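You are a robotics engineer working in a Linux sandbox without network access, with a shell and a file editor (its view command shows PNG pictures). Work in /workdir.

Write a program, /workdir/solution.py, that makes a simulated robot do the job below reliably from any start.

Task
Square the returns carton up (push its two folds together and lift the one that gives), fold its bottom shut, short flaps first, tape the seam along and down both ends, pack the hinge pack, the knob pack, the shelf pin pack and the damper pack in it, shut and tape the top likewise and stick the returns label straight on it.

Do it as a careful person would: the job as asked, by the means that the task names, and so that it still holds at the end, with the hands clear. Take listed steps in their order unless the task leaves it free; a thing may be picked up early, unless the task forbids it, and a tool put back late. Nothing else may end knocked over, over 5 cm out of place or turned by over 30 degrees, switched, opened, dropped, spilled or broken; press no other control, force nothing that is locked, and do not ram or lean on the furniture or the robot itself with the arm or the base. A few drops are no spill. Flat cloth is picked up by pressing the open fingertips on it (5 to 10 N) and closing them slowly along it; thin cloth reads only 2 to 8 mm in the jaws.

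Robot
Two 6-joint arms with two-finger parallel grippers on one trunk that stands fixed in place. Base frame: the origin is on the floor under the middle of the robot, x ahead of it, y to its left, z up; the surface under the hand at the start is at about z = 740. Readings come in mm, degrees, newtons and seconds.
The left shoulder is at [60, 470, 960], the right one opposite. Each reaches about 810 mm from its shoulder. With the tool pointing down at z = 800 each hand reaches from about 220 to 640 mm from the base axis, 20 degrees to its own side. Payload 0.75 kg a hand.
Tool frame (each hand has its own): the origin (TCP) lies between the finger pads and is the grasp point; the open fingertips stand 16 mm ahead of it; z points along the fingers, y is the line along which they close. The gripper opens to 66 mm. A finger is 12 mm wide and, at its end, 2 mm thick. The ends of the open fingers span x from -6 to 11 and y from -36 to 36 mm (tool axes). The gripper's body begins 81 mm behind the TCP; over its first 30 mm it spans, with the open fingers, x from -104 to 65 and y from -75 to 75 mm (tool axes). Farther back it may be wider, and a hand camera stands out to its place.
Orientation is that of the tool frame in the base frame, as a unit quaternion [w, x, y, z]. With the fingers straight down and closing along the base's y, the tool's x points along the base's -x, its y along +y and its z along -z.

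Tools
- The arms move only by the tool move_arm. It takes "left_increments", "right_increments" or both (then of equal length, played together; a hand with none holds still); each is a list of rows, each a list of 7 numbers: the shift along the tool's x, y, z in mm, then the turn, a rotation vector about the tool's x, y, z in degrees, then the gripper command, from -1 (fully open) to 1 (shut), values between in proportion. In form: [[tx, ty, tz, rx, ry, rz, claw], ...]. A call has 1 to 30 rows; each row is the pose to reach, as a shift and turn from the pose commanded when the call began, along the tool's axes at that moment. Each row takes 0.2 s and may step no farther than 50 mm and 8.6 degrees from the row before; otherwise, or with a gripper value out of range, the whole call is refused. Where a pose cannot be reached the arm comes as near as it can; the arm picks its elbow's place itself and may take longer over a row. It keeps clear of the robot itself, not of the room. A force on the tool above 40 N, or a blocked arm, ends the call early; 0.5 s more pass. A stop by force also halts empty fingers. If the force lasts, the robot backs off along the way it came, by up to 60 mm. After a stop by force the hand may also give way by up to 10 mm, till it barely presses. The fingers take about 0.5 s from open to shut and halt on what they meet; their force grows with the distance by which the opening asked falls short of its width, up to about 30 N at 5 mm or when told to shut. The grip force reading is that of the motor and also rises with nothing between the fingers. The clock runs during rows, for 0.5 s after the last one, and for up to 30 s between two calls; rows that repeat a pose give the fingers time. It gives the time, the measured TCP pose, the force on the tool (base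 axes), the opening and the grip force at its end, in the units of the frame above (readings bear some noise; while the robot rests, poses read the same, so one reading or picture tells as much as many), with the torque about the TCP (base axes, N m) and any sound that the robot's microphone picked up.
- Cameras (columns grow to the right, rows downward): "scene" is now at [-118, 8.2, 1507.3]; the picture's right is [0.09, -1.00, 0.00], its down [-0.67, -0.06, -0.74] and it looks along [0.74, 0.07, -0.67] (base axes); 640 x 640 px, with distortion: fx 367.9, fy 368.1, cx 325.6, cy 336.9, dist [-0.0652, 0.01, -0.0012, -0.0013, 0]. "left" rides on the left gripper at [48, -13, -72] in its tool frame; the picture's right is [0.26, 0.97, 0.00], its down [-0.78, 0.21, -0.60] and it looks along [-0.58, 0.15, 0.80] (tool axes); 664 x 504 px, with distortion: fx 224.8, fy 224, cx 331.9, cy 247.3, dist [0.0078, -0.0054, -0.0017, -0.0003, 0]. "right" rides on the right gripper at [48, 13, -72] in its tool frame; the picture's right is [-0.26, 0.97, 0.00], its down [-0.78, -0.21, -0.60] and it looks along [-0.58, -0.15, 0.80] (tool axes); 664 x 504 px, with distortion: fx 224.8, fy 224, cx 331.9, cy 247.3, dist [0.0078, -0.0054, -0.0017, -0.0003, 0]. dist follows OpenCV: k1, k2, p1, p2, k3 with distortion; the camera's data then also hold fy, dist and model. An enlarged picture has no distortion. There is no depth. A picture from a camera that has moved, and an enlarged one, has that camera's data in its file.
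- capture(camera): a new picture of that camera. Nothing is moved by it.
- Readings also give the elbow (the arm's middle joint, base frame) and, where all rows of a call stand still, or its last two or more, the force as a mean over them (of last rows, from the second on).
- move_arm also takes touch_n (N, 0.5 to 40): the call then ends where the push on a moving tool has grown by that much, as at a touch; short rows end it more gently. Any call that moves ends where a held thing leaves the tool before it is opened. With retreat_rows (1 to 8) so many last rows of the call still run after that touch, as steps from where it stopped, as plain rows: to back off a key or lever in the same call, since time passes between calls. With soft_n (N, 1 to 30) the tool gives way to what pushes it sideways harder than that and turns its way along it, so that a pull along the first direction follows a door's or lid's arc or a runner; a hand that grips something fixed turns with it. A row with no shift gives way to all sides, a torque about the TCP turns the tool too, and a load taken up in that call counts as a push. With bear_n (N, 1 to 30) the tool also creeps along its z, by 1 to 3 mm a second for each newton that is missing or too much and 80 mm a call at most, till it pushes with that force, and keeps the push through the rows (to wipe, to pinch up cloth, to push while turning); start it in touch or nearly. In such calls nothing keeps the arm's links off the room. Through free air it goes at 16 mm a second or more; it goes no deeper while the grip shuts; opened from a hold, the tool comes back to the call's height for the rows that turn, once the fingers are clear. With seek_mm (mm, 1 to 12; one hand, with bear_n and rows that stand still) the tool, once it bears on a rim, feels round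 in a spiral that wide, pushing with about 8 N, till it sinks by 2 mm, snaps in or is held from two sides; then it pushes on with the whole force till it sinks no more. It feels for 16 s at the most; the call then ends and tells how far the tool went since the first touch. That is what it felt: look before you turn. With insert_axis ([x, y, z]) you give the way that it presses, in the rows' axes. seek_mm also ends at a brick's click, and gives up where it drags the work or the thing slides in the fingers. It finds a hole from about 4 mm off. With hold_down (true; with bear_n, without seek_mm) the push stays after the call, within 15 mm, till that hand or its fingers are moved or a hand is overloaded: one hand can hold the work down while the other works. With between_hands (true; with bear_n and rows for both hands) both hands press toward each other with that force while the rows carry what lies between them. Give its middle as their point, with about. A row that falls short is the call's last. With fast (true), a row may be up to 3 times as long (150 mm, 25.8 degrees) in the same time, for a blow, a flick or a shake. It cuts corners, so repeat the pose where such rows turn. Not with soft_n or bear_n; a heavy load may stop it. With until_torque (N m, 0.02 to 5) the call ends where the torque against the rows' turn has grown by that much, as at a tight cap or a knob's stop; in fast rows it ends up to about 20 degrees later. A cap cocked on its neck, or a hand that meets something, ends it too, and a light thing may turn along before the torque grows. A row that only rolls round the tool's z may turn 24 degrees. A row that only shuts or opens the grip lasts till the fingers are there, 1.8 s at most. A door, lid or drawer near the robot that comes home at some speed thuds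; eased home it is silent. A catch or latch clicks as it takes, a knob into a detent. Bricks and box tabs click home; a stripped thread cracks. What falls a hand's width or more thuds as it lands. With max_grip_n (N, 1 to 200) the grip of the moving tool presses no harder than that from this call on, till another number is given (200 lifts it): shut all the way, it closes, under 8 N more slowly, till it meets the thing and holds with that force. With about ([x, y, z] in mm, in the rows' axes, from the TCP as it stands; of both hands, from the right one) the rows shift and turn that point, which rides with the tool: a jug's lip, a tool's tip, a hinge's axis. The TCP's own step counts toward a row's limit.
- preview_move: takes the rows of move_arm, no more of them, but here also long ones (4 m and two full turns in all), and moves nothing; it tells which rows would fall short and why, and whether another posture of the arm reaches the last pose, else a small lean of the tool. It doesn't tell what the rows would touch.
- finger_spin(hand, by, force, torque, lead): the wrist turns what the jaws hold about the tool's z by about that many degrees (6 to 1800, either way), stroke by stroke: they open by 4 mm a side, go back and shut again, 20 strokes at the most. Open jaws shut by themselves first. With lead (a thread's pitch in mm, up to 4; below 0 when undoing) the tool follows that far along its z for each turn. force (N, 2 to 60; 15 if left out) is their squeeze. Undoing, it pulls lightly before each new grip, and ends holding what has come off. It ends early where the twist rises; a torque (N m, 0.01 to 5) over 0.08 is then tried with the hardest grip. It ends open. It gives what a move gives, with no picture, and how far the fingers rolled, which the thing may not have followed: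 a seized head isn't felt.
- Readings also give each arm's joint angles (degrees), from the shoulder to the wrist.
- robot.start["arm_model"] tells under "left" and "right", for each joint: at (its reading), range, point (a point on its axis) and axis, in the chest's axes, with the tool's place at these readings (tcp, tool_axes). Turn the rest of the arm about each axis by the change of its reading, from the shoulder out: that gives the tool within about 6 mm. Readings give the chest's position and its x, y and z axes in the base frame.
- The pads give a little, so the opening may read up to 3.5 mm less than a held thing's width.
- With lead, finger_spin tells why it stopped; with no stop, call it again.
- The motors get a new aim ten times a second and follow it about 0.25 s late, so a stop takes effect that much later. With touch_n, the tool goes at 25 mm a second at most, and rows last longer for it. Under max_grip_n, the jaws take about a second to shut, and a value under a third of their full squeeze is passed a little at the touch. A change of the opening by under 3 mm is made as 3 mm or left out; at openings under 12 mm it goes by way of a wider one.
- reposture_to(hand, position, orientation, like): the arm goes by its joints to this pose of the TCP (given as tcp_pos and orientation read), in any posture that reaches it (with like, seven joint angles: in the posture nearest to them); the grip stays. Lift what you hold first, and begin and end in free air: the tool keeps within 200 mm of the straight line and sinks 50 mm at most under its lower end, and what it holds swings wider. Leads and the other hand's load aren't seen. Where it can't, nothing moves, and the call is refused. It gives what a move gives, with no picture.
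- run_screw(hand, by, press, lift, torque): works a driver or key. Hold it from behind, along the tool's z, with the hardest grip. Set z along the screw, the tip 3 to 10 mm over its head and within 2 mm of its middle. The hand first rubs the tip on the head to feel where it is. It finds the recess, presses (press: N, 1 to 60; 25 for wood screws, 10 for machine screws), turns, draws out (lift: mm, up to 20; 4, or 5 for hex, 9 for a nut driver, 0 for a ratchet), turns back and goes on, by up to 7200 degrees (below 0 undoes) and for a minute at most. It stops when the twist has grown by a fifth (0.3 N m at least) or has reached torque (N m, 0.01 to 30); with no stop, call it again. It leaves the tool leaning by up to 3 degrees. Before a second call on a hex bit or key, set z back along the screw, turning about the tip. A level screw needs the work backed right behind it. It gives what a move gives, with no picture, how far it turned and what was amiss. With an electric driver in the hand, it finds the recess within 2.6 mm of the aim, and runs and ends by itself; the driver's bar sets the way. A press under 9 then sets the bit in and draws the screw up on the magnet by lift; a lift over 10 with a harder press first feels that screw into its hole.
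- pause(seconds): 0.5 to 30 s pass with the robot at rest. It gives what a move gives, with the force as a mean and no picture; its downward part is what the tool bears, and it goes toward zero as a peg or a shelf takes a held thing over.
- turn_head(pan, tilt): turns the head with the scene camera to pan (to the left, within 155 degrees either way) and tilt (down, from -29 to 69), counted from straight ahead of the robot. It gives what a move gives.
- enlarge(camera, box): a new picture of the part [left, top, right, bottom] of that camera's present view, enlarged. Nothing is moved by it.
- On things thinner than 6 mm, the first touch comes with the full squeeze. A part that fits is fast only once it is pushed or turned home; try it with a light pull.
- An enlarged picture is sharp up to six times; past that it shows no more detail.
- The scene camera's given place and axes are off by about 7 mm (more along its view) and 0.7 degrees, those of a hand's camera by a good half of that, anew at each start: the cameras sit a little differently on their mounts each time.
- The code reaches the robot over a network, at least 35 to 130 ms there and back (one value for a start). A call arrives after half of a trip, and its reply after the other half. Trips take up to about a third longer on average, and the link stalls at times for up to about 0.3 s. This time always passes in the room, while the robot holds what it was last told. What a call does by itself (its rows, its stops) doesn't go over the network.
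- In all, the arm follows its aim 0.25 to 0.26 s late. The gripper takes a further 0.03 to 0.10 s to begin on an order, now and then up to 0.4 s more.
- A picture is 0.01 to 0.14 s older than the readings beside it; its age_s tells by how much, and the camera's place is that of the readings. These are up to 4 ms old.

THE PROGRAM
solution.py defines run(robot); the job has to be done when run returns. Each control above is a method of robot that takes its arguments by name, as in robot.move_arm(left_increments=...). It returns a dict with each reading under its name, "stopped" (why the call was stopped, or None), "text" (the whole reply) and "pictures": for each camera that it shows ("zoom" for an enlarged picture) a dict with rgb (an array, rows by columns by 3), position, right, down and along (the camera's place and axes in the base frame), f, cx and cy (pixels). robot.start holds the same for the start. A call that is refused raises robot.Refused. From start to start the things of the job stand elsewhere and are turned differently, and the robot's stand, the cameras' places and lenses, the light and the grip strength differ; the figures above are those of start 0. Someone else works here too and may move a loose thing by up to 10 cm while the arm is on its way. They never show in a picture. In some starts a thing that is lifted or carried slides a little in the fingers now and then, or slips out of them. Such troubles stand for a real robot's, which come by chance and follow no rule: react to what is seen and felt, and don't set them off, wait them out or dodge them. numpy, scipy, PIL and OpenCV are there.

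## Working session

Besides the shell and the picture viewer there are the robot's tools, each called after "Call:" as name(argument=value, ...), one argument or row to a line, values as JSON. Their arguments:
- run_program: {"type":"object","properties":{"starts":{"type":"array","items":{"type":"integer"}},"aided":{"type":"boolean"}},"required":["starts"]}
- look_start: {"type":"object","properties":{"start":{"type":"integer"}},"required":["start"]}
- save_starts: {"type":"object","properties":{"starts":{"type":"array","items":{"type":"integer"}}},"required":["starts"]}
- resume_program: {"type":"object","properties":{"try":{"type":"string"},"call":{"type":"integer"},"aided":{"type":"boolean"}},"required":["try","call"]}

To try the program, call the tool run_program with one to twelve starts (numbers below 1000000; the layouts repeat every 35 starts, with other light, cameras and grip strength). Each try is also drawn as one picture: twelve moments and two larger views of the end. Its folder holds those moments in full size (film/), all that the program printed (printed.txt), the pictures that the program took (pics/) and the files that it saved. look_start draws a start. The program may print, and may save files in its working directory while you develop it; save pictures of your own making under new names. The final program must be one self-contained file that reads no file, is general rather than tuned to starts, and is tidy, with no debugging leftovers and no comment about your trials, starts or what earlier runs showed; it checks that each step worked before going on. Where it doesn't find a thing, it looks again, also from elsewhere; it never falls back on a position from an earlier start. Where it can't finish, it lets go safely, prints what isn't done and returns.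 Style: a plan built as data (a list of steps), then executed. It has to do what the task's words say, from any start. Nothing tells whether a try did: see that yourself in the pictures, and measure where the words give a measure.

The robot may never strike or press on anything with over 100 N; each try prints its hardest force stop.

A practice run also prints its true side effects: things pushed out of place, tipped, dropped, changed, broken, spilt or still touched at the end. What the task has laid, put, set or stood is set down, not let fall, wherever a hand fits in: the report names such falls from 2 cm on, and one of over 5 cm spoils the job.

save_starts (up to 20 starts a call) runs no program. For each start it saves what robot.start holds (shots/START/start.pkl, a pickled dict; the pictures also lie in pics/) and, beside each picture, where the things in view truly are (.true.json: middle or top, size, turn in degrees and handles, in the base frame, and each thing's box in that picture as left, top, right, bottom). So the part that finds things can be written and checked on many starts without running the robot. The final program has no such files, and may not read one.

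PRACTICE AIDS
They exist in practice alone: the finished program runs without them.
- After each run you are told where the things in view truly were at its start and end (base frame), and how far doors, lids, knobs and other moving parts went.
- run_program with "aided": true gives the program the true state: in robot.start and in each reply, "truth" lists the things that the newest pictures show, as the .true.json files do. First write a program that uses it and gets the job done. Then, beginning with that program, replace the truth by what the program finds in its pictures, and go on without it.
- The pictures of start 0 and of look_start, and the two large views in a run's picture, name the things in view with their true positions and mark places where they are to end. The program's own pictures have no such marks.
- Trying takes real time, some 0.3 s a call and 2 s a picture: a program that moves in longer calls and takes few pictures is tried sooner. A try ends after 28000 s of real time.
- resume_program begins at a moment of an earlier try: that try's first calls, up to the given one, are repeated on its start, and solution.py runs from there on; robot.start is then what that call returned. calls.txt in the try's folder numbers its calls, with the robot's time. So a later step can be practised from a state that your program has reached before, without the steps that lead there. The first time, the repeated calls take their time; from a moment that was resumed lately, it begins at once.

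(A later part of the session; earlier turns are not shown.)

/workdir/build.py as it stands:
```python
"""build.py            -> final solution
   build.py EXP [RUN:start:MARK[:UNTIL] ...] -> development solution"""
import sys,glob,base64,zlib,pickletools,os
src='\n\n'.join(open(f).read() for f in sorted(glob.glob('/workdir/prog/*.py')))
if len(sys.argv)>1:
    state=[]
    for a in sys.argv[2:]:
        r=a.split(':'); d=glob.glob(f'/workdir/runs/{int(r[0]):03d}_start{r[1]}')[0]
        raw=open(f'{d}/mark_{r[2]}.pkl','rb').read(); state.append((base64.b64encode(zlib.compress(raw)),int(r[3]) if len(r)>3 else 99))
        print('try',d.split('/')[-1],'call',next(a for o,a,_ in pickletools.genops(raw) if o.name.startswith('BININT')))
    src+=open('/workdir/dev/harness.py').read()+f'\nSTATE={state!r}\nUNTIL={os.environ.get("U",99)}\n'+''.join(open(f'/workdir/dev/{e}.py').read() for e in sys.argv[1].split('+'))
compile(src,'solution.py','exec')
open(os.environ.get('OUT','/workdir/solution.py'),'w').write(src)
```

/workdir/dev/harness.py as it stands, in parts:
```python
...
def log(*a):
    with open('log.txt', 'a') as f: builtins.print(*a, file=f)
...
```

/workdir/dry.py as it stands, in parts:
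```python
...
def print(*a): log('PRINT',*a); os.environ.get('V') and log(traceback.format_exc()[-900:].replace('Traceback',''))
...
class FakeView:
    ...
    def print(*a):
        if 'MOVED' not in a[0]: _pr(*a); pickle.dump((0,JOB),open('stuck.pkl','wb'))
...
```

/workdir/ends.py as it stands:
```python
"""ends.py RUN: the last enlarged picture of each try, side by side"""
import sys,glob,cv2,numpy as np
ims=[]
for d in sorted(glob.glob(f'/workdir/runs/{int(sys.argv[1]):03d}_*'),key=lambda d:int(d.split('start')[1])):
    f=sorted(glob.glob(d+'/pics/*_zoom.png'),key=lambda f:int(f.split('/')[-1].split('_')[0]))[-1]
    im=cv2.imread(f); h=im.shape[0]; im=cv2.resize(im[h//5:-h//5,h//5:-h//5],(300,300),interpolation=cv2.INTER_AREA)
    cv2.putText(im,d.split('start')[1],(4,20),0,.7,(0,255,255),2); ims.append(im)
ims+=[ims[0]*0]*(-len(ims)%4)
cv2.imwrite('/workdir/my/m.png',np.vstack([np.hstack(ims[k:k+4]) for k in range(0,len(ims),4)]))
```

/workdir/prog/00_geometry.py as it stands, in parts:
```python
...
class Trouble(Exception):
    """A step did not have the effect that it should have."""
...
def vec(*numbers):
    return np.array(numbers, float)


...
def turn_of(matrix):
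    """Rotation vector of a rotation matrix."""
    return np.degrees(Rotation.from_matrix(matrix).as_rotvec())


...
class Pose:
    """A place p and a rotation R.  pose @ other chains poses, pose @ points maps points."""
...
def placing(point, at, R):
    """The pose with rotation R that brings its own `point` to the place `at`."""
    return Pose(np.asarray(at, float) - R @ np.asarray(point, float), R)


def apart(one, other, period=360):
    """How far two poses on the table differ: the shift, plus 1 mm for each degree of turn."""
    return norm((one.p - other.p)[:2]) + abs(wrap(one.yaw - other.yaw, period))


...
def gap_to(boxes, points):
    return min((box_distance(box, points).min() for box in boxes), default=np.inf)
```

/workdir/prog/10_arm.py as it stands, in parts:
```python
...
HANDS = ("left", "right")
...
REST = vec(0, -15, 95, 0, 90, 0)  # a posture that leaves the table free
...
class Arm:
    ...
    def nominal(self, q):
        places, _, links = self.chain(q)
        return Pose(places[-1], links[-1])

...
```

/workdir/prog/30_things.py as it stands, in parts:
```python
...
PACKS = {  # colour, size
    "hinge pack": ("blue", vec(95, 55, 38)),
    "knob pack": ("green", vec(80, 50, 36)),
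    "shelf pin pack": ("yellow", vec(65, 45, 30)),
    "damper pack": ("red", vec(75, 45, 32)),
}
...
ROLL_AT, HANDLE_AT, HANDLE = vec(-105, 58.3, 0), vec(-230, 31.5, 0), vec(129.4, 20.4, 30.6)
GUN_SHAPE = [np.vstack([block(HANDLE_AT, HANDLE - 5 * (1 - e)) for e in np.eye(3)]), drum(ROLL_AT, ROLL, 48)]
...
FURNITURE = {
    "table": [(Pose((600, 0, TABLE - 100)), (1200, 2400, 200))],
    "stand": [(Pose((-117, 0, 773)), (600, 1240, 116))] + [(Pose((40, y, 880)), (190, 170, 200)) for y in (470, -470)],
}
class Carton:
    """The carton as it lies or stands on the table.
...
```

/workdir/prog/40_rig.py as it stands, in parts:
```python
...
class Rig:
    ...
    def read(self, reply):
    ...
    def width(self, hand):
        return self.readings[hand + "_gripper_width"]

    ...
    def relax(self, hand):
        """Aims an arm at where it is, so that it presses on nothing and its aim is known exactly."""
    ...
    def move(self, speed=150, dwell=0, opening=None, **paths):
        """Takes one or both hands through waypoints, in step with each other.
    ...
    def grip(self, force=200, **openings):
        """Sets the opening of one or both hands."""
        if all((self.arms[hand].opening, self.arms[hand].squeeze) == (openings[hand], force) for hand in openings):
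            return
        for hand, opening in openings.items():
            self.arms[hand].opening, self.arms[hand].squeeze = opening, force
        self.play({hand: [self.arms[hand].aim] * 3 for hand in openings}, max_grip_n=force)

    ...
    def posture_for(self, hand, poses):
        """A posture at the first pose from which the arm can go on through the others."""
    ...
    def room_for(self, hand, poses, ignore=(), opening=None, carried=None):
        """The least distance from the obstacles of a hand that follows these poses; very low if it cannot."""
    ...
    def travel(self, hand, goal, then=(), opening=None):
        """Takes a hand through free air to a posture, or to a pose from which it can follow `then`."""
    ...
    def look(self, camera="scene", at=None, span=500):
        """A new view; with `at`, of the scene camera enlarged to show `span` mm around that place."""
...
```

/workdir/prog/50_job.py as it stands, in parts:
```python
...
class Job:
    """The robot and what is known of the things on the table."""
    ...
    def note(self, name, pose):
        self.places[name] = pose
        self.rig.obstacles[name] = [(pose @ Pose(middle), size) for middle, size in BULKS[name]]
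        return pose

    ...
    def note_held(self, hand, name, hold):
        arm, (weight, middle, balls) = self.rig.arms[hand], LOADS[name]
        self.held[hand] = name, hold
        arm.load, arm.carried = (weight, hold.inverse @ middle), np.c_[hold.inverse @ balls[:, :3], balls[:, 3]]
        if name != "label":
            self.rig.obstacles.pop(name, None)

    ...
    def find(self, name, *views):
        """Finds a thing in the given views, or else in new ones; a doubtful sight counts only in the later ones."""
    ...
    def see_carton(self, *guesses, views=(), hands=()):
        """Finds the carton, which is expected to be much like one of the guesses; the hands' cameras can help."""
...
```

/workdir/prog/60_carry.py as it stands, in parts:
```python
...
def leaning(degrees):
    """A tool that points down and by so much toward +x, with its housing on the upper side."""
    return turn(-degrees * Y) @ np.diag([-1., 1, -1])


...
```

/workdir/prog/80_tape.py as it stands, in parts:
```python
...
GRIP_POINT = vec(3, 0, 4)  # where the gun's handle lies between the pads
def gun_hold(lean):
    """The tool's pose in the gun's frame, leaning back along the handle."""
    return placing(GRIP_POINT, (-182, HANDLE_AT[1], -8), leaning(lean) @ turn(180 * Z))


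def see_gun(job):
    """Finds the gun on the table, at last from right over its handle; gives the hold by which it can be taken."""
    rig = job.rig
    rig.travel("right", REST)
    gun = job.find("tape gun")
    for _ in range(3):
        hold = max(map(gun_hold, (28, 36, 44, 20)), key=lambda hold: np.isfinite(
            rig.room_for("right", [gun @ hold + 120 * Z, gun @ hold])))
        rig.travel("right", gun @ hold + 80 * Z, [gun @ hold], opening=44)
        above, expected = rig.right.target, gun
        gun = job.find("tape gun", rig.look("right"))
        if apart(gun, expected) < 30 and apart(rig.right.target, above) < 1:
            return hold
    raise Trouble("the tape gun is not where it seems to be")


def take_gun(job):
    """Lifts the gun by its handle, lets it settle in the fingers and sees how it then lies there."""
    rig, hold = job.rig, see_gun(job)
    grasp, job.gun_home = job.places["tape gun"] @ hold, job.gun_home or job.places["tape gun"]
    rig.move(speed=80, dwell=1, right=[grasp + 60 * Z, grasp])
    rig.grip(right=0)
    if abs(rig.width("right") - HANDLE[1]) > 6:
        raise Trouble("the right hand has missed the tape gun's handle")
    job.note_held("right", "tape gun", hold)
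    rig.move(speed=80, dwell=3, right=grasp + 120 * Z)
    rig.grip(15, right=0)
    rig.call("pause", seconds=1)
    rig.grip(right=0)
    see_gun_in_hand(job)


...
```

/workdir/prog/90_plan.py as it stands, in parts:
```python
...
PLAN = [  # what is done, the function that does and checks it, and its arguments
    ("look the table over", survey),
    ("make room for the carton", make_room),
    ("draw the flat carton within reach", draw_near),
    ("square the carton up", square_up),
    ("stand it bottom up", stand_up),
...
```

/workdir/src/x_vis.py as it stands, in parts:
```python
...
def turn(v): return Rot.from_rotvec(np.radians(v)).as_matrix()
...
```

```bash
cd /workdir && cat dry.py | head -120; U=1 python3 build.py p
```

```text
"""kinematic dry run of the plan with faked sight; usage: dry.py start..."""
import os,sys,json,glob,pickle,shutil,subprocess,re
if len(sys.argv)!=2 or sys.argv[1]=='all':
    from concurrent.futures import ThreadPoolExecutor as T
    for out in T(2).map(lambda n:subprocess.run([sys.executable,__file__,str(n)],capture_output=True,text=True,env={**os.environ,'OMP_NUM_THREADS':'1'}),range(35) if sys.argv[1]=='all' else sys.argv[1:]): print((out.stdout+out.stderr[-600:]).strip())
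    sys.exit()
N=int(sys.argv[1]); D=f'/tmp/dry{N}'; shutil.rmtree(D,ignore_errors=True); os.makedirs(D); os.chdir(D)
DRY=True; STATE=None; UNTIL=int(os.environ.get('U',99))
exec(open('/workdir/lab.py').read().replace('log=print\n',''))
exec(compile(open('/workdir/dev/p.py').read(),'/workdir/dev/p.py','exec'))
def print(*a): log('PRINT',*a); os.environ.get('V') and log(traceback.format_exc()[-900:].replace('Traceback',''))
ATTEMPTS=1
S0=pickle.load(open(f'/workdir/shots/{N}/start.pkl','rb')); L0=layout_of(N); V0=View(S0['pictures']['scene'])
L0['tape gun']=L0['tape gun'] or find_on_table(V0,**LOOKS['tape gun'])
class Fake:
    class Refused(Exception): pass
    def __init__(s):
        s.A={h:Arm(h) for h in HANDS}; s.t=0
        s.q={h:np.delete(S0[h+'_joint angles'],2) for h in HANDS}; s.w={h:66 for h in HANDS}; s.start=s.reply()
    def reply(s,**k):
        r=dict(t=s.t,stopped=None,text='',**k)
        for h in HANDS:
            q=s.q[h]+s.A[h].lag(s.q[h],np.zeros(6)) if 'RIG' not in globals() else RIG.arms[h].goal
            P=s.A[h].nominal(q); w=s.w[h]
            if 'JOB' in globals():
                for n,Q in JOB.places.items():
                    if n!='label' and (JOB.held.get(h,[0])[0]==n or norm(Q@(vec(-182,31,0) if n=='tape gun' else 10*Z)-RIG.arms[h].target.p)<27): w=max(w,22 if n=='tape gun' else PACKS[n][1][1])
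            r.update({h+'_tcp_pos':P.p,h+'_orientation':np.roll(Rotation.from_matrix(P.R).as_quat(),1),h+'_joint angles':np.insert(q,2,0),h+'_gripper_width':round(w),h+'_ft_force':[0,0,0],h+'_ft_torque':[0,0,0],h+'_grip_force':0})
        return r
    def go(s,h,P,near):
        Q=s.A[h].nominal_postures(P); assert Q,('out of reach',h,P.p)
        q=min(Q,key=lambda q:abs(q-near).sum())
        if abs(q[4])<5 and abs(s.q[h][4])>=5 and np.any(RIG.arms[h].effort): log(f'    !! #{SPY.n} {h} singular')
        s.q[h]=q
    def reposture_to(s,hand,position,orientation,like):
        s.go(hand,Pose(position,Rotation.from_quat(np.roll(orientation,-1)).as_matrix()),np.delete(like,2)); s.t+=1; return s.reply()
    def move_arm(s,**k):
        for h in HANDS:
            P=s.A[h].nominal(s.q[h]); last=P; rows=k.get(h+'_increments',[]); assert len(rows)<=30
            for row in rows:
                n=P.nudged(row[:6]); assert norm(n.p-last.p)<50 and norm(turn_of(last.R.T@n.R))<8.6,'row too long'; last=n
                s.go(h,n,s.q[h]); s.w[h]=(1-row[6])*33
            if rows: T=.2*len(rows)+.7
        s.t+=T; return s.reply()
    def pause(s,**k): s.t+=k.get('seconds',1); return s.reply()
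    turn_head=pause
class FakeView:
    def shows(s,c,p): return np.ones(len(p),bool)
    def silhouette(s,shape): return np.ones((50,50),bool)
    def agreement(s,*a): return 1
    def mask(s,c): return np.ones((50,50))
def _look(s,*a,**k): s.last_view=FakeView(); return s.last_view
Rig.look=_look
Job.find=lambda s,name,*v,**k: s.note(name,s.places.get(name) or L0[name])
def _see(s,*g,**k):
    if s.carton is None: return s.note_carton(Carton(L0['carton'],FLAT))
    f=sys._getframe(1)
    if f.f_code.co_name=='see_lying_carton': f=f.f_back
    if f.f_code.co_name=='draw_near' and 'left' in f.f_locals: g=[s.carton.but(pose=Pose(f.f_locals['goal'].p,(f.f_locals['goal'] if TWO else s.carton.pose).R))]
    C=s.note_carton((g or [s.carton])[0]); pts=np.vstack([p@(np.array([(x,0,z) for x in np.linspace(-.5,.5,9) for z in (-.5,0,.5)])*z) for p,z in C.plates])
    for n,b in s.rig.obstacles.items():
        if n not in ('table','carton') and n not in s.packed and getattr(s,'step',0)>2 and gap_to(b,pts)<10: log(f'    !! #0 carton near {n}: {gap_to(b,pts):.0f}')
    return C
Job.see_carton=_see; Carton.fitted=lambda s,v:s
_lf=leaflet_in
leaflet_in=lambda v:[(Pose((min(L0['tape gun'].p[0]+165,800)+105,-300,TABLE+150)),(200,760,300))]
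def calibrate(job,*a):
    r=np.random.default_rng(N+int(os.environ.get('S',0)))
    for arm in job.rig.arms.values(): arm.error=r.normal(size=12)*vec(.5,.5,.5,2.5,1.5,1.5,3,3,2,.2,.2,.4)
feel_level=lambda rig,hand,pose:(rig.move(**{hand:pose}),0)[1]
see_gun_in_hand=lambda job: job.note_held('right','tape gun',gun_hold(48))
see_label=lambda job,near: near
see_taped_carton=lambda job: job.see_carton(Carton(job.carton.rolled(0).pose,180-job.carton.corner,lower=90) if job.carton.tilt>170 else job.carton)
_sw=swing_over
def swing_over(job,hands,poses,force):
    loc=job.carton.pose.inverse@np.vstack([p@(np.array([(x,0,z) for x in np.linspace(-.5,.5,9) for z in (-.5,0,.5)])*z) for p,z in job.carton.plates])
    pts=np.vstack([(P+25*Z)@loc for P in poses])
    for n,b in job.rig.obstacles.items():
        if n not in ('table','carton') and gap_to(b,pts)<22: log(f'    !! #0 swing near {n}: {gap_to(b,pts):.0f}')
    _sw(job,hands,poses,force)
_carry=carry
def carry(job,lift,*a): log('CARRY',lift.hand,lift.name,lift.hold.p,a[-2].p); return _carry(job,lift,*a)
_drag=drag
def drag(rig,*a,**k): globals()['TWO']=len(k)>1; log('DRAG',*[(h,w[0].p,w[1].p) for h,w in k.items()]); _drag(rig,*a,**k)
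if os.environ.get('M'):
    _r=np.random.default_rng(N*100+int(os.environ.get('S',0))); _when=[_r.integers(0,2)]; ATTEMPTS=2
    for k in PACKS: L0[k]=L0[k]+np.r_[_r.normal(size=2)*4,0]
    def shake(job,name):
        _when[0]-=1
        if _when[0]==-1:
            for _ in range(200):
                a=_r.uniform(0,360); P=job.places[name].slid((*(_r.uniform(40,100)*vec(cos(a),sin(a))),_r.normal()*8))
                if gap_to(others_than(job,name),footprint(name,P))>8 and 240<P.p[0]<640 and P.p[1]<400 and min(norm((P.p-a.shoulder)[:2]) for a in job.rig.arms.values())<680: break
            job.note(name,P); raise Trouble('MOVED')
    _c2=carry; _p2=plan_drag
    def carry(job,lift,*a): shake(job,lift.name); return _c2(job,lift,*a)
    def plan_drag(job,name): w=_p2(job,name); w and shake(job,name); return w
    PLAN[2:13]=[('x',lambda job:job.note_carton(Carton(job.spots['bench']+np.r_[_r.normal(size=2)*5+(5,0),0],92,lower=90)))]*11; UNTIL=17
    _pr=print
    def print(*a):
        if 'MOVED' not in a[0]: _pr(*a); pickle.dump((0,JOB),open('stuck.pkl','wb'))
import signal
def _alarm(*a): raise Trouble('slow')
signal.signal(signal.SIGALRM,_alarm); signal.alarm(70)
run(Fake())
L=open('log.txt').read()
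if os.environ.get('V'): builtins.print(L)
else:
    W={}; step=0
    for l in L.split('Traceback')[0].split('\n'):
        if l.startswith('-'): step=l[1:].split()[0]
        if '!!' in l:
            t=re.sub(r'\s*!! #\d+ ','',l); key=(step,re.sub(r'-?[\d.]+','',t)); v=[float(x) for x in re.findall(r'-?[\d.]+',t)]
            W[key]=(max if 'strain' in t else min)(W.get(key,v),v)
    builtins.print(N,'c%d'%L.count('CARRY')+'d%d'%L.count('DRAG'),*[f"{s}:{k.replace(' near','').replace(' pack','').replace(':','').replace('left','L').replace('right','R').strip()}{v[0] if v else ''};" for (s,k),v in W.items()],*[l for l in L.split('\n') if l.startswith(('PRINT','END'))],L[len(L.split('Traceback')[0]):].strip().split('\n')[-1][-200:])
```

Call:
run_program(
  starts=[303],
  aided=true,
)

```text
start 303: the program ran to its end; ended at 87 s after 40 calls; force stops 0; side effects: none; picture: runs/094_start303/film.png
truly, at the start (base frame, mm): returns carton middle [443.0, -195.0, 742.0], turned -105.0 degrees; hinge pack middle [326.0, 31.0, 759.0], turned -101.0 degrees; returns carton inside top [400.0, -183.0, 828.0], turned -105.0 degrees; knob pack middle [254.0, 218.0, 758.0], turned 4.0 degrees; shelf pin pack middle [414.0, 26.0, 755.0], turned 99.0 degrees; damper pack middle [342.0, 176.0, 756.0], turned -94.0 degrees; returns label middle [495.0, 80.0, 815.0], turned -90.0 degrees; returns carton left bottom flap middle [365.0, -137.0, 749.0], turned to 0.0 degrees (shut 90.0, open 0.0); returns carton front bottom flap middle [352.0, -170.0, 742.0], turned to 0.0 degrees (shut 90.0, open 0.0); returns carton left wall middle [452.0, -161.0, 749.0], turned to 2.0 degrees (shut 90.0, open 0.0); returns carton back bottom flap middle [307.0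, -334.0, 752.0], turned to 0.0 degrees (shut 90.0, open 0.0); returns carton back wall middle [398.0, -359.0, 752.0], turned to 178.0 degrees (shut 90.0, open 0.0); label feeder middle [521.0, 80.0, 777.0], turned -90.0 degrees; returns carton left top flap middle [539.0, -185.0, 749.0], turned to 0.0 degrees (shut 90.0, open 0.0); returns carton front top flap middle [533.0, -219.0, 742.0], turned to 0.0 degrees (shut 90.0, open 0.0); returns carton back top flap middle [488.0, -383.0, 752.0], turned to 0.0 degrees (shut 90.0, open 0.0)
truly, at the end (base frame, mm): returns carton middle [443.0, -195.0, 742.0], turned -105.0 degrees; hinge pack middle [326.0, 31.0, 759.0], turned -101.0 degrees; returns carton inside top [400.0, -183.0, 828.0], turned -105.0 degrees; knob pack middle [254.0, 218.0, 758.0], turned 4.0 degrees; shelf pin pack middle [414.0, 26.0, 755.0], turned 99.0 degrees; damper pack middle [342.0, 176.0, 756.0], turned -94.0 degrees; returns label middle [495.0, 80.0, 815.0], turned -90.0 degrees; red tape gun middle [374.0, -626.0, 769.0], turned 10.0 degrees; returns carton back wall middle [398.0, -359.0, 752.0], turned to 178.0 degrees (shut 90.0, open 0.0); returns carton right bottom flap middle [302.0, -369.0, 745.0], turned to -0.0 degrees (shut 90.0, open 0.0); returns carton back top flap middle [488.0, -383.0, 752.0], turned to 0.0 degrees (shut 90.0, open 0.0); returns carton back bottom flap middle [307.0, -334.0, 752.0], turned to 0.0 degrees (shut 90.0, open 0.0)
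truly, parts that move: returns carton left bottom flap turns from 90 (shut) to 0 (open) degrees: 0 at the start, 0 to 0 on the way, 0 at the end; returns carton front bottom flap turns from 90 (shut) to 0 (open) degrees: 0 at the start, 0 to 0 on the way, 0 at the end; returns carton left wall turns from 90 (shut) to 0 (open) degrees: 2 at the start, 2 to 2 on the way, 2 at the end; returns carton back bottom flap turns from 90 (shut) to 0 (open) degrees: 0 at the start, 0 to 0 on the way, 0 at the end; returns carton back wall turns from 90 (shut) to 0 (open) degrees: 178 at the start, 178 to 178 on the way, 178 at the end; returns carton left top flap turns from 90 (shut) to 0 (open) degrees: 0 at the start, 0 to 0 on the way, 0 at the end; returns carton front top flap turns from 90 (shut) to 0 (open) degrees: 0 at the start, 0 to 0 on the way, 0 at the end; returns carton back top flap turns from 90 (shut) to 0 (open) degrees: 0 at the start, 0 to 0 on the way, 0 at the end
```

```bash
cd /workdir && cat ed.py; cat lab.py | head -20; python3 - <<'E'
import re
p='/workdir/prog/80_tape.py'; s=open(p).read()
a=s.index('def see_gun(job):'); b=s.index('    job.note_held("right", "tape gun", hold)\n    rig.move(speed=80, dwell=3')
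s=s[:a]+'''LIFTING_HOLDS = [gun_hold(lean) for lean in (28, 36, 44, 20)]
SLIDING_HOLDS = [placing(GRIP_POINT, (x, HANDLE_AT[1], -6), leaning(lean) @ turn(spin * Z))  # these take less room
                 for x, lean in ((-200, 0), (-190, 15), (-210, -15)) for spin in (0, 180)]


def gun_way(job, hold):
    """The hand's poses down to the gun's handle and, with a sliding hold, on to where the gun can be lifted."""
    gun = job.places["tape gun"]
    onward = [(job.gun_home or gun + 45 * X) @ hold] if hold in SLIDING_HOLDS else []
    return [gun @ hold + 120 * Z, gun @ hold + 80 * Z, gun @ hold, *onward]


def see_gun(job):
    """Finds the gun on the table, at last from right over its handle; gives the hold by which it can be taken."""
    rig = job.rig
    rig.travel("right", REST)
    gun = job.find("tape gun")
    for _ in range(3):
        hold = max(LIFTING_HOLDS + SLIDING_HOLDS,
                   key=lambda hold: min(rig.room_for("right", gun_way(job, hold), ["table", "tape gun"], 44), 10))
        _, over, *onward = gun_way(job, hold)
        rig.travel("right", over, onward, opening=44)
        above, expected = rig.right.target, gun
        gun = job.find("tape gun", rig.look("right"))
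        if apart(gun, expected) < 30 and apart(rig.right.target, above) < 1:
            return hold
    raise Trouble("the tape gun is not where it seems to be")


def grip_gun(job):
    """Grips the gun's handle with a lifting hold; where there is no room for that, it slides the gun clear first."""
    rig = job.rig
    for _ in range(3):
        hold = see_gun(job)
        _, _, grasp, *onward = gun_way(job, hold)
        rig.move(speed=80, dwell=1, right=[grasp + 60 * Z, grasp])
        rig.grip(right=0)
        if abs(rig.width("right") - HANDLE[1]) > 6:
            raise Trouble("the right hand has missed the tape gun's handle")
        if not onward:
            return hold
        rig.move(speed=60, dwell=1, right=onward)
        rig.grip(right=44)
        job.note("tape gun", onward[0] @ hold.inverse)
        rig.move(right=onward[0] + 60 * Z)
    raise Trouble("there is no room to lift the tape gun")


def take_gun(job):
    """Lifts the gun by its handle, lets it settle in the fingers and sees how it then lies there."""
    rig, hold = job.rig, grip_gun(job)
    grasp, job.gun_home = job.places["tape gun"] @ hold, job.gun_home or job.places["tape gun"]
'''+s[b:]
open(p,'w').write(s)
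E
OUT=/tmp/sol_new.py python3 build.py; cat > /tmp/q.py <<'E'
import json,glob,sys,pickle
sys.path.insert(0,'/tmp')
import numpy as np
from sol_new import *
class R: start=pickle.load(open(sorted(glob.glob('/workdir/shots/*/start.pkl'))[0],'rb'))
job=Job(R); rig=job.rig; rig.reserve=8
G=lambda x,y,a: Pose((x,y,769),turn(a*Z))@Pose((141.5,-50,0))
job.gun_home=G(375,-625,10); H=LIFTING_HOLDS+SLIDING_HOLDS
for a in (-150,-110,-70,-40,-8,10,40,70,110,150,180):
    out=[]
    for x in (300,330,375,450,550):
        s=''
        for y in (-780,-720,-680,-635,-585,-520,-450,-380):
            job.note('tape gun',G(x,y,a))
            if gap_to(FURNITURE['stand'],job.places['tape gun']@np.vstack(GUN_SHAPE))<0: s+='#'; continue
            r=[min(rig.room_for('right',gun_way(job,h),['table','tape gun'],44),10) for h in H]; k=int(np.argmax(r))
            s+='-' if r[k]<0 else ('ABCDabcdef'[k] if r[k]>=10 else '?')
        out.append(s)
    print(f'{a:5d}',*out)
E
python3 /tmp/q.py
```

```text
def sub(f,a,b,n=1):
    import glob
    f=glob.glob(f'/workdir/prog/{f}*')[0] if not f.endswith('.py') else '/workdir/'+f
    s=open(f).read(); assert a in s,(f,a); assert n!=1 or s.count(a)==1,('many',f,a); open(f,'w').write(s.replace(a,b))
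def between(f,a,z,b):
    """replaces from a up to (not including) z"""
    import glob
    f=glob.glob(f'/workdir/prog/{f}*')[0] if not f.endswith('.py') else '/workdir/'+f
    s=open(f).read(); i=s.index(a); j=s.index(z,i+1) if z else len(s); open(f,'w').write(s[:i]+b+s[j:])
import glob as _g
for _f in sorted(_g.glob('/workdir/prog/*.py'))+['/workdir/dev/harness.py']: exec(compile(open(_f).read(),_f,'exec'))
log=print
def rd(n): return _g.glob(f'/workdir/runs/{n:03d}_*')[0] if isinstance(n,int) else f'/workdir/runs/{n[0]:03d}_start{n[1]}'
def ld(n,name): return pickle.load(open(f'{rd(n)}/{name}.pkl','rb'))
def calls(n):
    out=[]
    with open(rd(n)+'/calls.pkl','rb') as f:
        while True:
            try: out.append(pickle.load(f))
            except EOFError: return out
def ldview(n,name):
    p,pose,arms,T=ld(n,name); v=View(p); v.pose=pose; return v,arms,T
def sheet(ims,cols,w=None,out='/workdir/my/m.png'):
    if w: ims=[cv2.resize(i,(w,int(i.shape[0]*w/i.shape[1])),interpolation=cv2.INTER_AREA) for i in ims]
    W=max(i.shape[1] for i in ims);H=max(i.shape[0] for i in ims)
    M=np.zeros((H*((len(ims)+cols-1)//cols),W*cols,3),np.uint8)
    for k,i in enumerate(ims): M[(k//cols)*H:(k//cols)*H+i.shape[0],(k%cols)*W:(k%cols)*W+i.shape[1]]=i
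    Image.fromarray(M).save(out)
def sketch(im,view,shape,col=(0,255,0)):
 -150 AAAAAAAA AAAAAAAA AAAAAAAA AAAAAAAA eaaaaaaa
 -110 AAAAAAAA AAAAAAAA AAAAAAAA AAAAAAAA AAAAAAAA
  -70 AAaaaaaa AAAAAAAA AAAAAAAA AAAAAAAA AAAAAAAA
  -40 Aa###### Aaaaaaaa CaaAAAAA aaBAAAAA aAAAAAAA
   -8 AADb#### AAAa#### AAAaaaaa AAAAAaBA AAAAAaBA
   10 AAAa#### AAAAa### AAAADDaa AAAAAABa AAAAAAAa
   40 AAAADaaa AAAAADDD AAAAAAAA AAAAAAAA AAAAAAAA
   70 AAAAAAAA AAAAAAAA AAAAAAAA DAAAAAAA -aDAAAAA
  110 AAAAAAAA AAAAAAAA DAAAAAAA aDAAAAAA -eeaaDAA
  150 AAAAAAAA AAAAAAAA DAAAAAAA bDDAAAAA -ffbaaaa
  180 AAAAAAAA AAAAAAAA AAAAAAAA bDAAAAAA -ffbbbbb
```

```bash
cd /workdir && cat > dev/r303.py <<'E'
_exp = experiment
def experiment(job, rig):
    SPY.n = 461
    for h in HANDS: rig.relax(h)
    rig.right.opening = rig.width('right'); rig.left.opening = rig.width('left')
    job.gun_home = job.places['tape gun']; job.packed = {n: Pose((0, 0, -30)) for n in PACKS}
    job.see_carton(Carton(job.spots['taping'], 92, vec(52, 90, 52, 90), 90))
    job.find('tape gun')
    for k, hold in enumerate(LIFTING_HOLDS + SLIDING_HOLDS):
        way = gun_way(job, hold); P = rig.right.nominal(rig.right.aim); room = rig.room_for('right', way, ['table', 'tape gun'], 44)
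        try: qs = [rig.posture_for('right', way[i:]) for i in range(len(way))]
        except Unreachable: log(k, 'unreachable'); continue
        steps = [P.inverse @ rig.right.nominal(q) for q in qs]
        r = SPY.robot.preview_move(right_increments=[np.r_[s.p, turn_of(s.R), -.33].tolist() for s in steps]); SPY.n += 1
        log('hold', k, f'room {room:.0f}', r['text'][:330].replace('\n', ' | '))
    job.step = [t for t, *_ in PLAN].index('tape the top')
    _exp(job, rig)
E
python3 build.py p+r303 94:303:1
```

```text
try 094_start303 call 40
```

Call:
resume_program(
  try="093_start303",
  call=461,
  aided=true,
)

```text
start 303: the program ran to its end; ended at 1315 s after 121 calls; force stops 0; side effects: none; picture: runs/095_start303/film.png
truly, at the start (base frame, mm): returns carton middle [443.0, -195.0, 742.0], turned -105.0 degrees; hinge pack middle [326.0, 31.0, 759.0], turned -101.0 degrees; returns carton inside top [400.0, -183.0, 828.0], turned -105.0 degrees; knob pack middle [254.0, 218.0, 758.0], turned 4.0 degrees; shelf pin pack middle [414.0, 26.0, 755.0], turned 99.0 degrees; damper pack middle [342.0, 176.0, 756.0], turned -94.0 degrees; returns label middle [495.0, 80.0, 815.0], turned -90.0 degrees; returns carton left bottom flap middle [365.0, -137.0, 749.0], turned to 0.0 degrees (shut 90.0, open 0.0); returns carton front bottom flap middle [352.0, -170.0, 742.0], turned to 0.0 degrees (shut 90.0, open 0.0); returns carton left wall middle [452.0, -161.0, 749.0], turned to 2.0 degrees (shut 90.0, open 0.0); returns carton back bottom flap middle [307.0, -334.0, 752.0], turned to 0.0 degrees (shut 90.0, open 0.0); returns carton back wall middle [398.0, -359.0, 752.0], turned to 178.0 degrees (shut 90.0, open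 0.0); label feeder middle [521.0, 80.0, 777.0], turned -90.0 degrees; returns carton left top flap middle [539.0, -185.0, 749.0], turned to 0.0 degrees (shut 90.0, open 0.0); returns carton front top flap middle [533.0, -219.0, 742.0], turned to 0.0 degrees (shut 90.0, open 0.0); returns carton back top flap middle [488.0, -383.0, 752.0], turned to 0.0 degrees (shut 90.0, open 0.0)
truly, at the end (base frame, mm): returns carton middle [418.0, -70.0, 792.0], turned -35.0 degrees; hinge pack middle [333.0, -116.0, 766.0], turned 145.0 degrees; returns carton inside top [368.0, -141.0, 748.0], turned -35.0 degrees; knob pack middle [410.0, -173.0, 765.0], turned 144.0 degrees; shelf pin pack middle [338.0, -123.0, 800.0], turned -35.0 degrees; damper pack middle [415.0, -175.0, 799.0], turned -35.0 degrees; returns label middle [396.0, -108.0, 845.0], turned -124.0 degrees; red tape gun middle [370.0, -628.0, 769.0], turned 10.0 degrees; returns carton back top flap middle [348.0, -181.0, 843.0], turned to 90.2 degrees (shut 90.0, open 0.0); returns carton right top flap middle [434.0, -190.0, 839.0], turned to 90.0 degrees (shut 90.0, open 0.0); returns carton back wall middle [323.0, -216.0, 792.0], turned to 92.3 degrees (shut 90.0, open 0.0); returns carton right wall middle [470.0, -213.0, 792.0], turned to 87.7 degrees (shut 90.0, open 0.0)
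truly, parts that move: returns carton left bottom flap turns from 90 (shut) to 0 (open) degrees: 0 at the start, 0 to 103.9 on the way, 89.7 at the end; returns carton front bottom flap turns from 90 (shut) to 0 (open) degrees: 0 at the start, -1.5 to 90.3 on the way, 90 at the end; returns carton left wall turns from 90 (shut) to 0 (open) degrees: 2 at the start, 2 to 117.9 on the way, 87.7 at the end; returns carton back bottom flap turns from 90 (shut) to 0 (open) degrees: 0 at the start, -1.5 to 90.3 on the way, 90 at the end; returns carton back wall turns from 90 (shut) to 0 (open) degrees: 178 at the start, 62.1 to 178 on the way, 92.3 at the end; returns carton left top flap turns from 90 (shut) to 0 (open) degrees: 0 at the start, 0 to 104.5 on the way, 90 at the end; returns carton front top flap turns from 90 (shut) to 0 (open) degrees: 0 at the start, -2.7 to 90.3 on the way, 90.3 at the end; returns carton back top flap turns from 90 (shut) to 0 (open) degrees: 0 at the start, -7.7 to 90.3 on the way, 90.2 at the end
```

```bash
cd /workdir && grep -v "~" runs/095_start303/log.txt | cut -c1-400 | head -70; ls runs/095_start303/pics/*.png | sed 's/.*\///' | sort -n | head -20 | tr '\n' ' '
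```

```text
  #464 carton (366,-139,-35) c92 [52,90,52,90] err(-1.7,0.3,0.2) c92 [52,89,0,0]
  #465 tape gun (462,-703,-8) err(-0.8,1.4,-0.1)
hold 0 room -20 right hand would fall short: row 1, 2, 3 (row 1: joint 6 at its end (1 is at the shoulder); short by 66.0 mm and 36.0 degrees; no clear posture reaches the last pose from here; it does with the tool turned by [13.0, -2.0, 7.0] degrees about the base axes)
hold 1 room -21 right hand would fall short: row 1, 2, 3 (row 1: joint 6 at its end (1 is at the shoulder); short by 70.0 mm and 38.0 degrees; no clear posture reaches the last pose from here; it does with the tool turned by [12.0, -2.0, 9.0] degrees about the base axes)
hold 2 room -22 right hand would fall short: row 1, 2, 3 (row 1: joint 6 at its end (1 is at the shoulder); short by 74.0 mm and 40.0 degrees; no clear posture reaches the last pose from here; it does with the tool turned by [11.0, -2.0, 10.0] degrees about the base axes)
hold 3 room -18 right hand would fall short: row 1, 2, 3 (row 1: joint 6 at its end (1 is at the shoulder); short by 63.0 mm and 35.0 degrees; another posture of the arm reaches the last pose)
hold 4 room 28 every row is in reach
hold 5 room 15 right hand would fall short: row 1, 2, 3, 4 (row 1: joint 6 at its end (1 is at the shoulder); short by 57.0 mm and 31.0 degrees; another posture of the arm reaches the last pose)
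hold 6 room 17 every row is in reach
hold 7 room -9 right hand would fall short: row 1, 2, 3, 4 (row 1: joint 6 at its end (1 is at the shoulder); short by 62.0 mm and 34.0 degrees; another posture of the arm reaches the last pose)
hold 8 room 43 every row is in reach
hold 9 room 38 right hand would fall short: row 1, 2, 3, 4 (row 1: joint 6 at its end (1 is at the shoulder); short by 53.0 mm and 29.0 degrees; another posture of the arm reaches the last pose)
-23 tape the top #475 t1071
  #477 tape gun (462,-703,-8) err(-0.8,1.4,-0.1)
  #479 tape gun (464,-703,-8) err(0.8,1.3,-0.1)
  #486 tape gun (516,-651,10) err(-1.5,0.9,-0.1)
  #489 tape gun (514,-650,10) err(-2.8,2.1,-0.1)
  #497 hold [-3.8  1.   1.3] [ 0.8  1.3 -0.4] w 21.7 err [-3.5  2.2  0.9] [-3.7  3.9  1.2]
  #498 carton (366,-139,-35) c92 [51,90,52,90] None
  #507 hold [-3.8  1.3 -0.9] [ 0.5  0.7 -0.3] w 21.7 err [-0.4 -0.6 -0.4] [ 0.  -1.1 -0.3]
#509 move_arm: heard: rip
#510 move_arm: heard: rip
  #514 hold [-5.3  1.3 -2.4] [-0.1  0.8 -0.3] w 21.7 err [ 0.6 -2.   0. ] [ 0.5 -1.6 -0.1]
#516 move_arm: heard: rip
#517 move_arm: heard: rip
#518 move_arm: heard: rip
#522 move_arm: heard: rip
#523 move_arm: heard: rip
#524 move_arm: heard: rip, rip
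  #528 hold [-5.1 -0.1 -1.1] [ 1.4 -0.6  0.8] w 21.7 err [-0.9  1.3  2.4] [0.2 2.4 1.4]
#530 move_arm: heard: rip
#531 move_arm: heard: rip
#534 move_arm: heard: snap
  #544 carton (367,-140,-35) c92 [90,90,90,90] err(-1.9,0.4,-0.1) c92 [90,90,90,90]
  #549 tape gun (517,-651,10) err(-1.3,2.0,0.1)?
  #552 tape gun (516,-650,10) err(-2.4,3.1,0.1)
-24 stick the label on #552 t1236
  #556 label (494,80,0) err(-0.5,0.4,0.0)
  #557 carton (367,-140,-35) c92 [90,90,90,90] err(-1.9,0.2,0.4) c92 [90,90,0,0]
  #560 label err(0.6,-0.2,0.1) true err(0.0,0.2,0.1)
  #566 label err(-2.7,3.2,0.5) true err(-6.7,1.9,-0.1)
  #579 label err(1.4,-2.2,0.5) true err(-3.6,0.6,-0.1)
-25 take the hands away #580 t1313
END #582 t1315
517_zoom.png 518_zoom.png 530_zoom.png 532_right.png 539_zoom.png 542_right.png 549_zoom.png 550_right.png 551_zoom.png 553_zoom.png 560_zoom.png 561_right.png 567_zoom.png 568_right.png 581_zoom.png 582_right.png 599_zoom.png 602_right.png 604_zoom.png 607_right.png 
```

```bash
cd /workdir && python3 - <<'E'
s=open('dry.py').read()
if '_sg=see_gun' not in s:
    s=s.replace("import signal\n","""_sg=see_gun
def see_gun(job):
    h=_sg(job); r=job.rig.room_for('right',gun_way(job,LIFTING_HOLDS[0]),['table','tape gun'],44)
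    if r<25: log(f'    !! #0 gun hold room {r:.0f}')
    return h
import signal
""",1); open('dry.py','w').write(s)
E
python3 ends.py 93 && cp my/m.png my/ends93.png; python3 hidden.py 93 && cp my/m.png my/hidden93.png; timeout 570 python3 dry.py all
```

```text
0 c6d1 END #449 t1271
1 c6d1 END #444 t1248
2 c7d2 END #471 t1365
3 c8d1 END #467 t1305
4 c6d1 END #448 t1252
5 c8d4 END #495 t1404
6 c6d0 END #437 t1226
7 c7d3 END #471 t1330
8 c6d2 END #453 t1287
9 c6d1 END #452 t1277
10 c9d2 END #479 t1346
11 c7d3 END #470 t1329
12 c7d1 END #453 t1268
13 c6d1 END #450 t1274
14 c5d0 END #441 t1277
15 c8d2 END #472 t1327
16 c5d0 END #429 t1212
17 c7d1 13:swing label20.0; END #452 t1272
18 c8d1 END #466 t1302
19 c7d1 4:swing stand11.0; END #463 t1329
20 c7d2 END #464 t1304
21 c8d3 END #473 t1319
22 c8d0 4:swing stand11.0; END #459 t1299
23 c7d2 4:swing stand12.0; 10:gun hold room24.0; 23:gun hold room24.0; END #471 t1349
24 c5d1 4:swing stand22.0; END #435 t1225
25 c6d2 END #452 t1264
26 c6d2 END #456 t1294
27 c7d1 END #463 t1334
28 c6d1 END #450 t1278
29 c6d0 END #444 t1265
30 c6d1 END #444 t1246
31 c7d2 END #463 t1318
32 c6d1 4:swing stand20.0; END #445 t1248
33 c8d1 END #469 t1319
34 c7d1 END #457 t1291
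```

View /workdir/my/ends93.png

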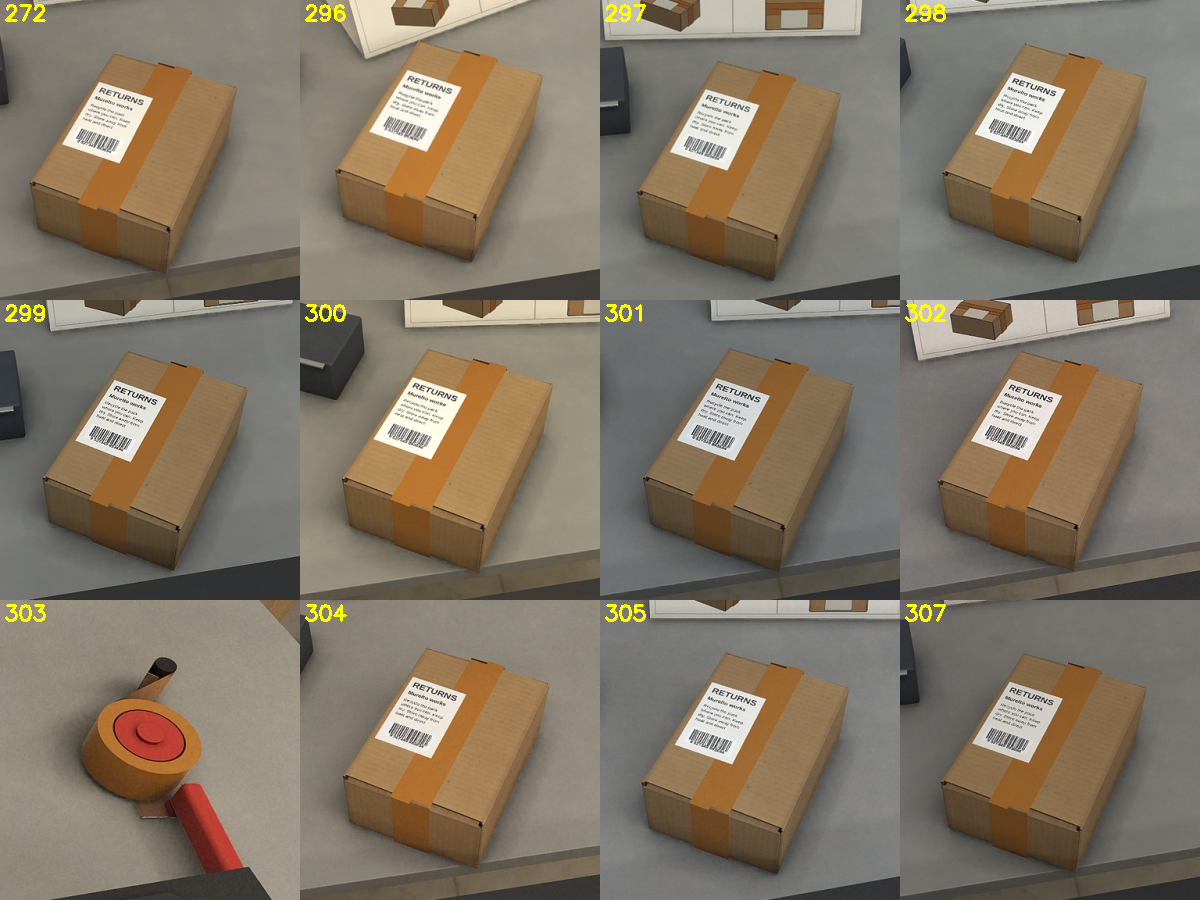

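View /workdir/my/hidden93.png

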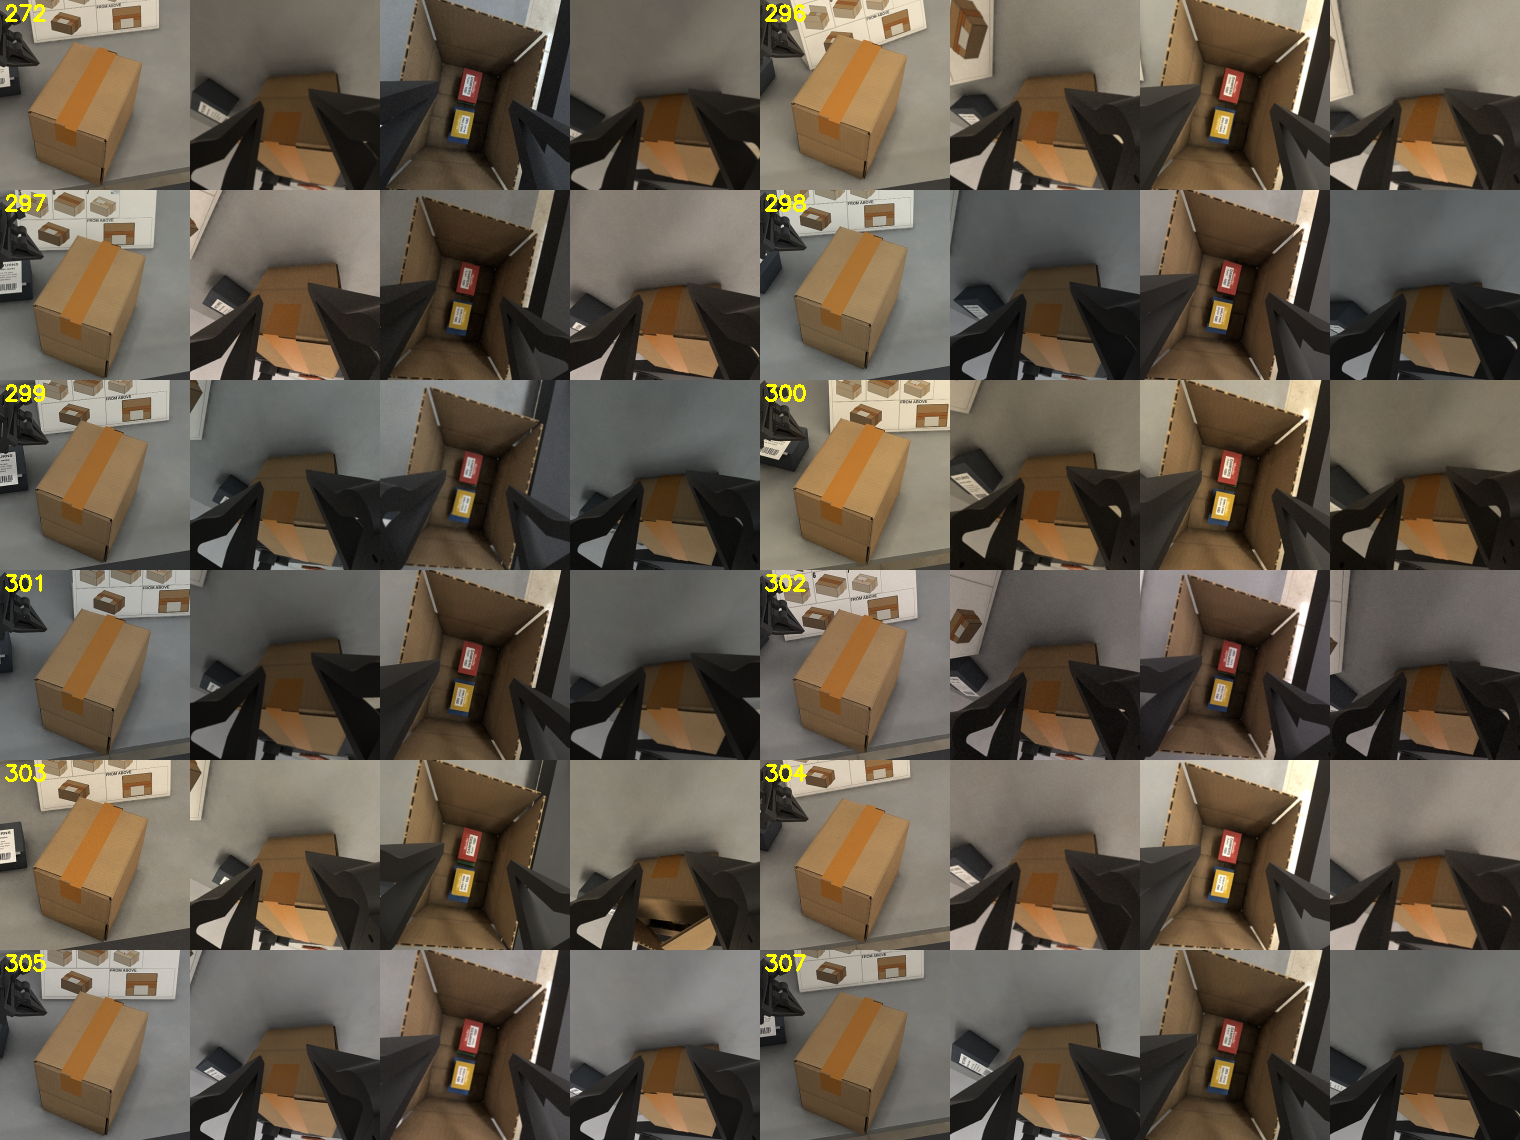

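```bash
cd /workdir && grep -n "^def shove" -B32 -A45 prog/70_carton.py; grep -n "reposture" runs/093_start302/calls.txt | tr '\n' ';'
```

```text
163-
164-
165-def see_taped_carton(job):
166-    """Finds which way up the carton is.  Its outline is much the same on any side, so the bottom's tape has to tell."""
167-    taped, view = job.carton.but(upper=90).rolled(0), job.rig.look(at=job.carton.pose.p, span=640)
168-    for guess in (taped.fitted([view]), taped.rolled(90).fitted([view])):
169-        if view.shows("tape", guess.pose @ SEAM).mean() > .5:
170-            return job.see_carton(guess, views=[view])
171-    upright = Carton(taped.pose, 180 - taped.corner, lower=90)
172-    return job.see_carton(upright, taped.rolled(112), taped.rolled(125), views=[view], hands=HANDS)
173-
174-
175-def turn_over(job):
176-    """Turns the carton upright: the left hand is the pivot, the right one rolls it."""
177-    def hands(pose, end):
178-        R = pose.R @ from_end(1, 16 * pose.R[2, 2]) if end > 0 else turn(pose.yaw * Z) @ from_end(-1, 20, 180)
179-        return placing(TIP, pose @ vec(end * (END + 1), 0, -18), R)
180-
181-    rig, carton, spot = job.rig, see_taped_carton(job), job.spots["turning"]
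182-    if carton.lower:
183-        return
184-    start, tilts, poses = carton.pose, np.linspace(carton.tilt, 180, 19), []
185-    if apart(start, spot) > 40:  # it first has to be drawn clear of the label feeder
186-        carton, poses = carton.but(pose=spot), [start, start - 35 * X, start - 35 * X + (spot.p - start.p) * Y]
187-    poses += [carton.rolled(tilt).pose for tilt in tilts]
188-    rig.grip(left=0, right=OPEN)
189-    take_stations(job, lambda end: [hands(pose, end) for pose in [start + 40 * end * start.R[:, 0], *poses]])
190-    swing_over(job, hands, poses, 15)
191-    if not see_taped_carton(job).lower:
192-        raise Trouble("the carton has not rolled all the way over")
193-
194-
195:def shove(job, spot):
196-    """Gives the carton once it is seen on a spot; the open fingers slide it there by two opposite corners."""
197-    rig = job.rig
198-
199-    def at_corner(pose, end, gap=0, force=0):
200-        out = end * vec(cos(25), -sin(25), 0)
201-        tip = end * vec(END - OPEN / 2 * sin(25), OPEN / 2 * cos(25) - SIDE, 0) + 33 * Z + (gap + 2) * out
202-        return Press(pose @ placing(TIP, tip, turn(-25 * Z) @ from_end(end, pitches[end], 180)),
203-                     -force * end * pose.R @ vec(cos(35), -sin(35), 0))
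204-
205-    def way(end):
206-        return [at_corner(start, end, 40), *(at_corner(pose, end) for pose in poses), at_corner(goal.pose, end, 50)]
207-
208-    def room(hand, pitch):
209-        pitches[ENDS[hand]] = pitch
210-        return min(rig.room_for(hand, way(ENDS[hand]), ["carton", *job.packed], OPEN), 20)
211-
212-    job.see_carton()
213-    for _ in range(4):
214-        start, goal, pitches = job.carton.pose, job.carton.but(pose=job.spots[spot]), {}
215-        if apart(start, goal.pose) < 25:
216-            return job.carton
217-        poses = [start.toward(goal.pose, k / 6) for k in range(7)]
218-        for hand, end in ENDS.items():
219-            pitches[end] = max((25, 15, 35, 45, 55), key=lambda pitch: room(hand, pitch))
220-        rig.grip(left=OPEN, right=OPEN)
221-        take_stations(job, way)
222-        force = 6 if job.packed else 3
223-        both(rig, lambda end: at_corner(start, end, 0, force), speed=60)
224-        both(rig, lambda end: [at_corner(pose, end, 0, force) for pose in poses], speed=100)
225-        both(rig, lambda end: at_corner(goal.pose, end, 50), speed=80)
226-        job.see_carton(goal, hands=HANDS)
227-    raise Trouble("the carton does not slide to where it should")
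228-
229-
230-# --------------------------------------------------------------------- flaps
231-
232-def on_flap(pose, out, fold, R, reach, gap, force):
233-    """Fingertips, with the rotation R, on the flap at the side `out` of the carton, when it is folded so far."""
234-    hinge = out * (LENGTH / 2, WIDTH / 2, 0) + Z * (HEIGHT / 2 - CARD * abs(out[0]))
235-    normal = out * cos(fold) + Z * sin(fold)
236-    tip = hinge + reach * (Z * cos(fold) - out * sin(fold)) + (CARD + gap) * normal
237-    return Press(pose @ placing(TIP, tip, R), -force * pose.R @ normal)
238-
239-
240-def on_long_flap(pose, end, fold, force=0, gap=0):
1:1 0.8 s reposture_to;2:2 1.6 s reposture_to;175:175 414.4 s reposture_to;176:176 415.4 s reposture_to;180:180 426.1 s reposture_to;182:182 430.4 s reposture_to;520:520 1236.5 s reposture_to;521:521 1237.4 s reposture_to;
```

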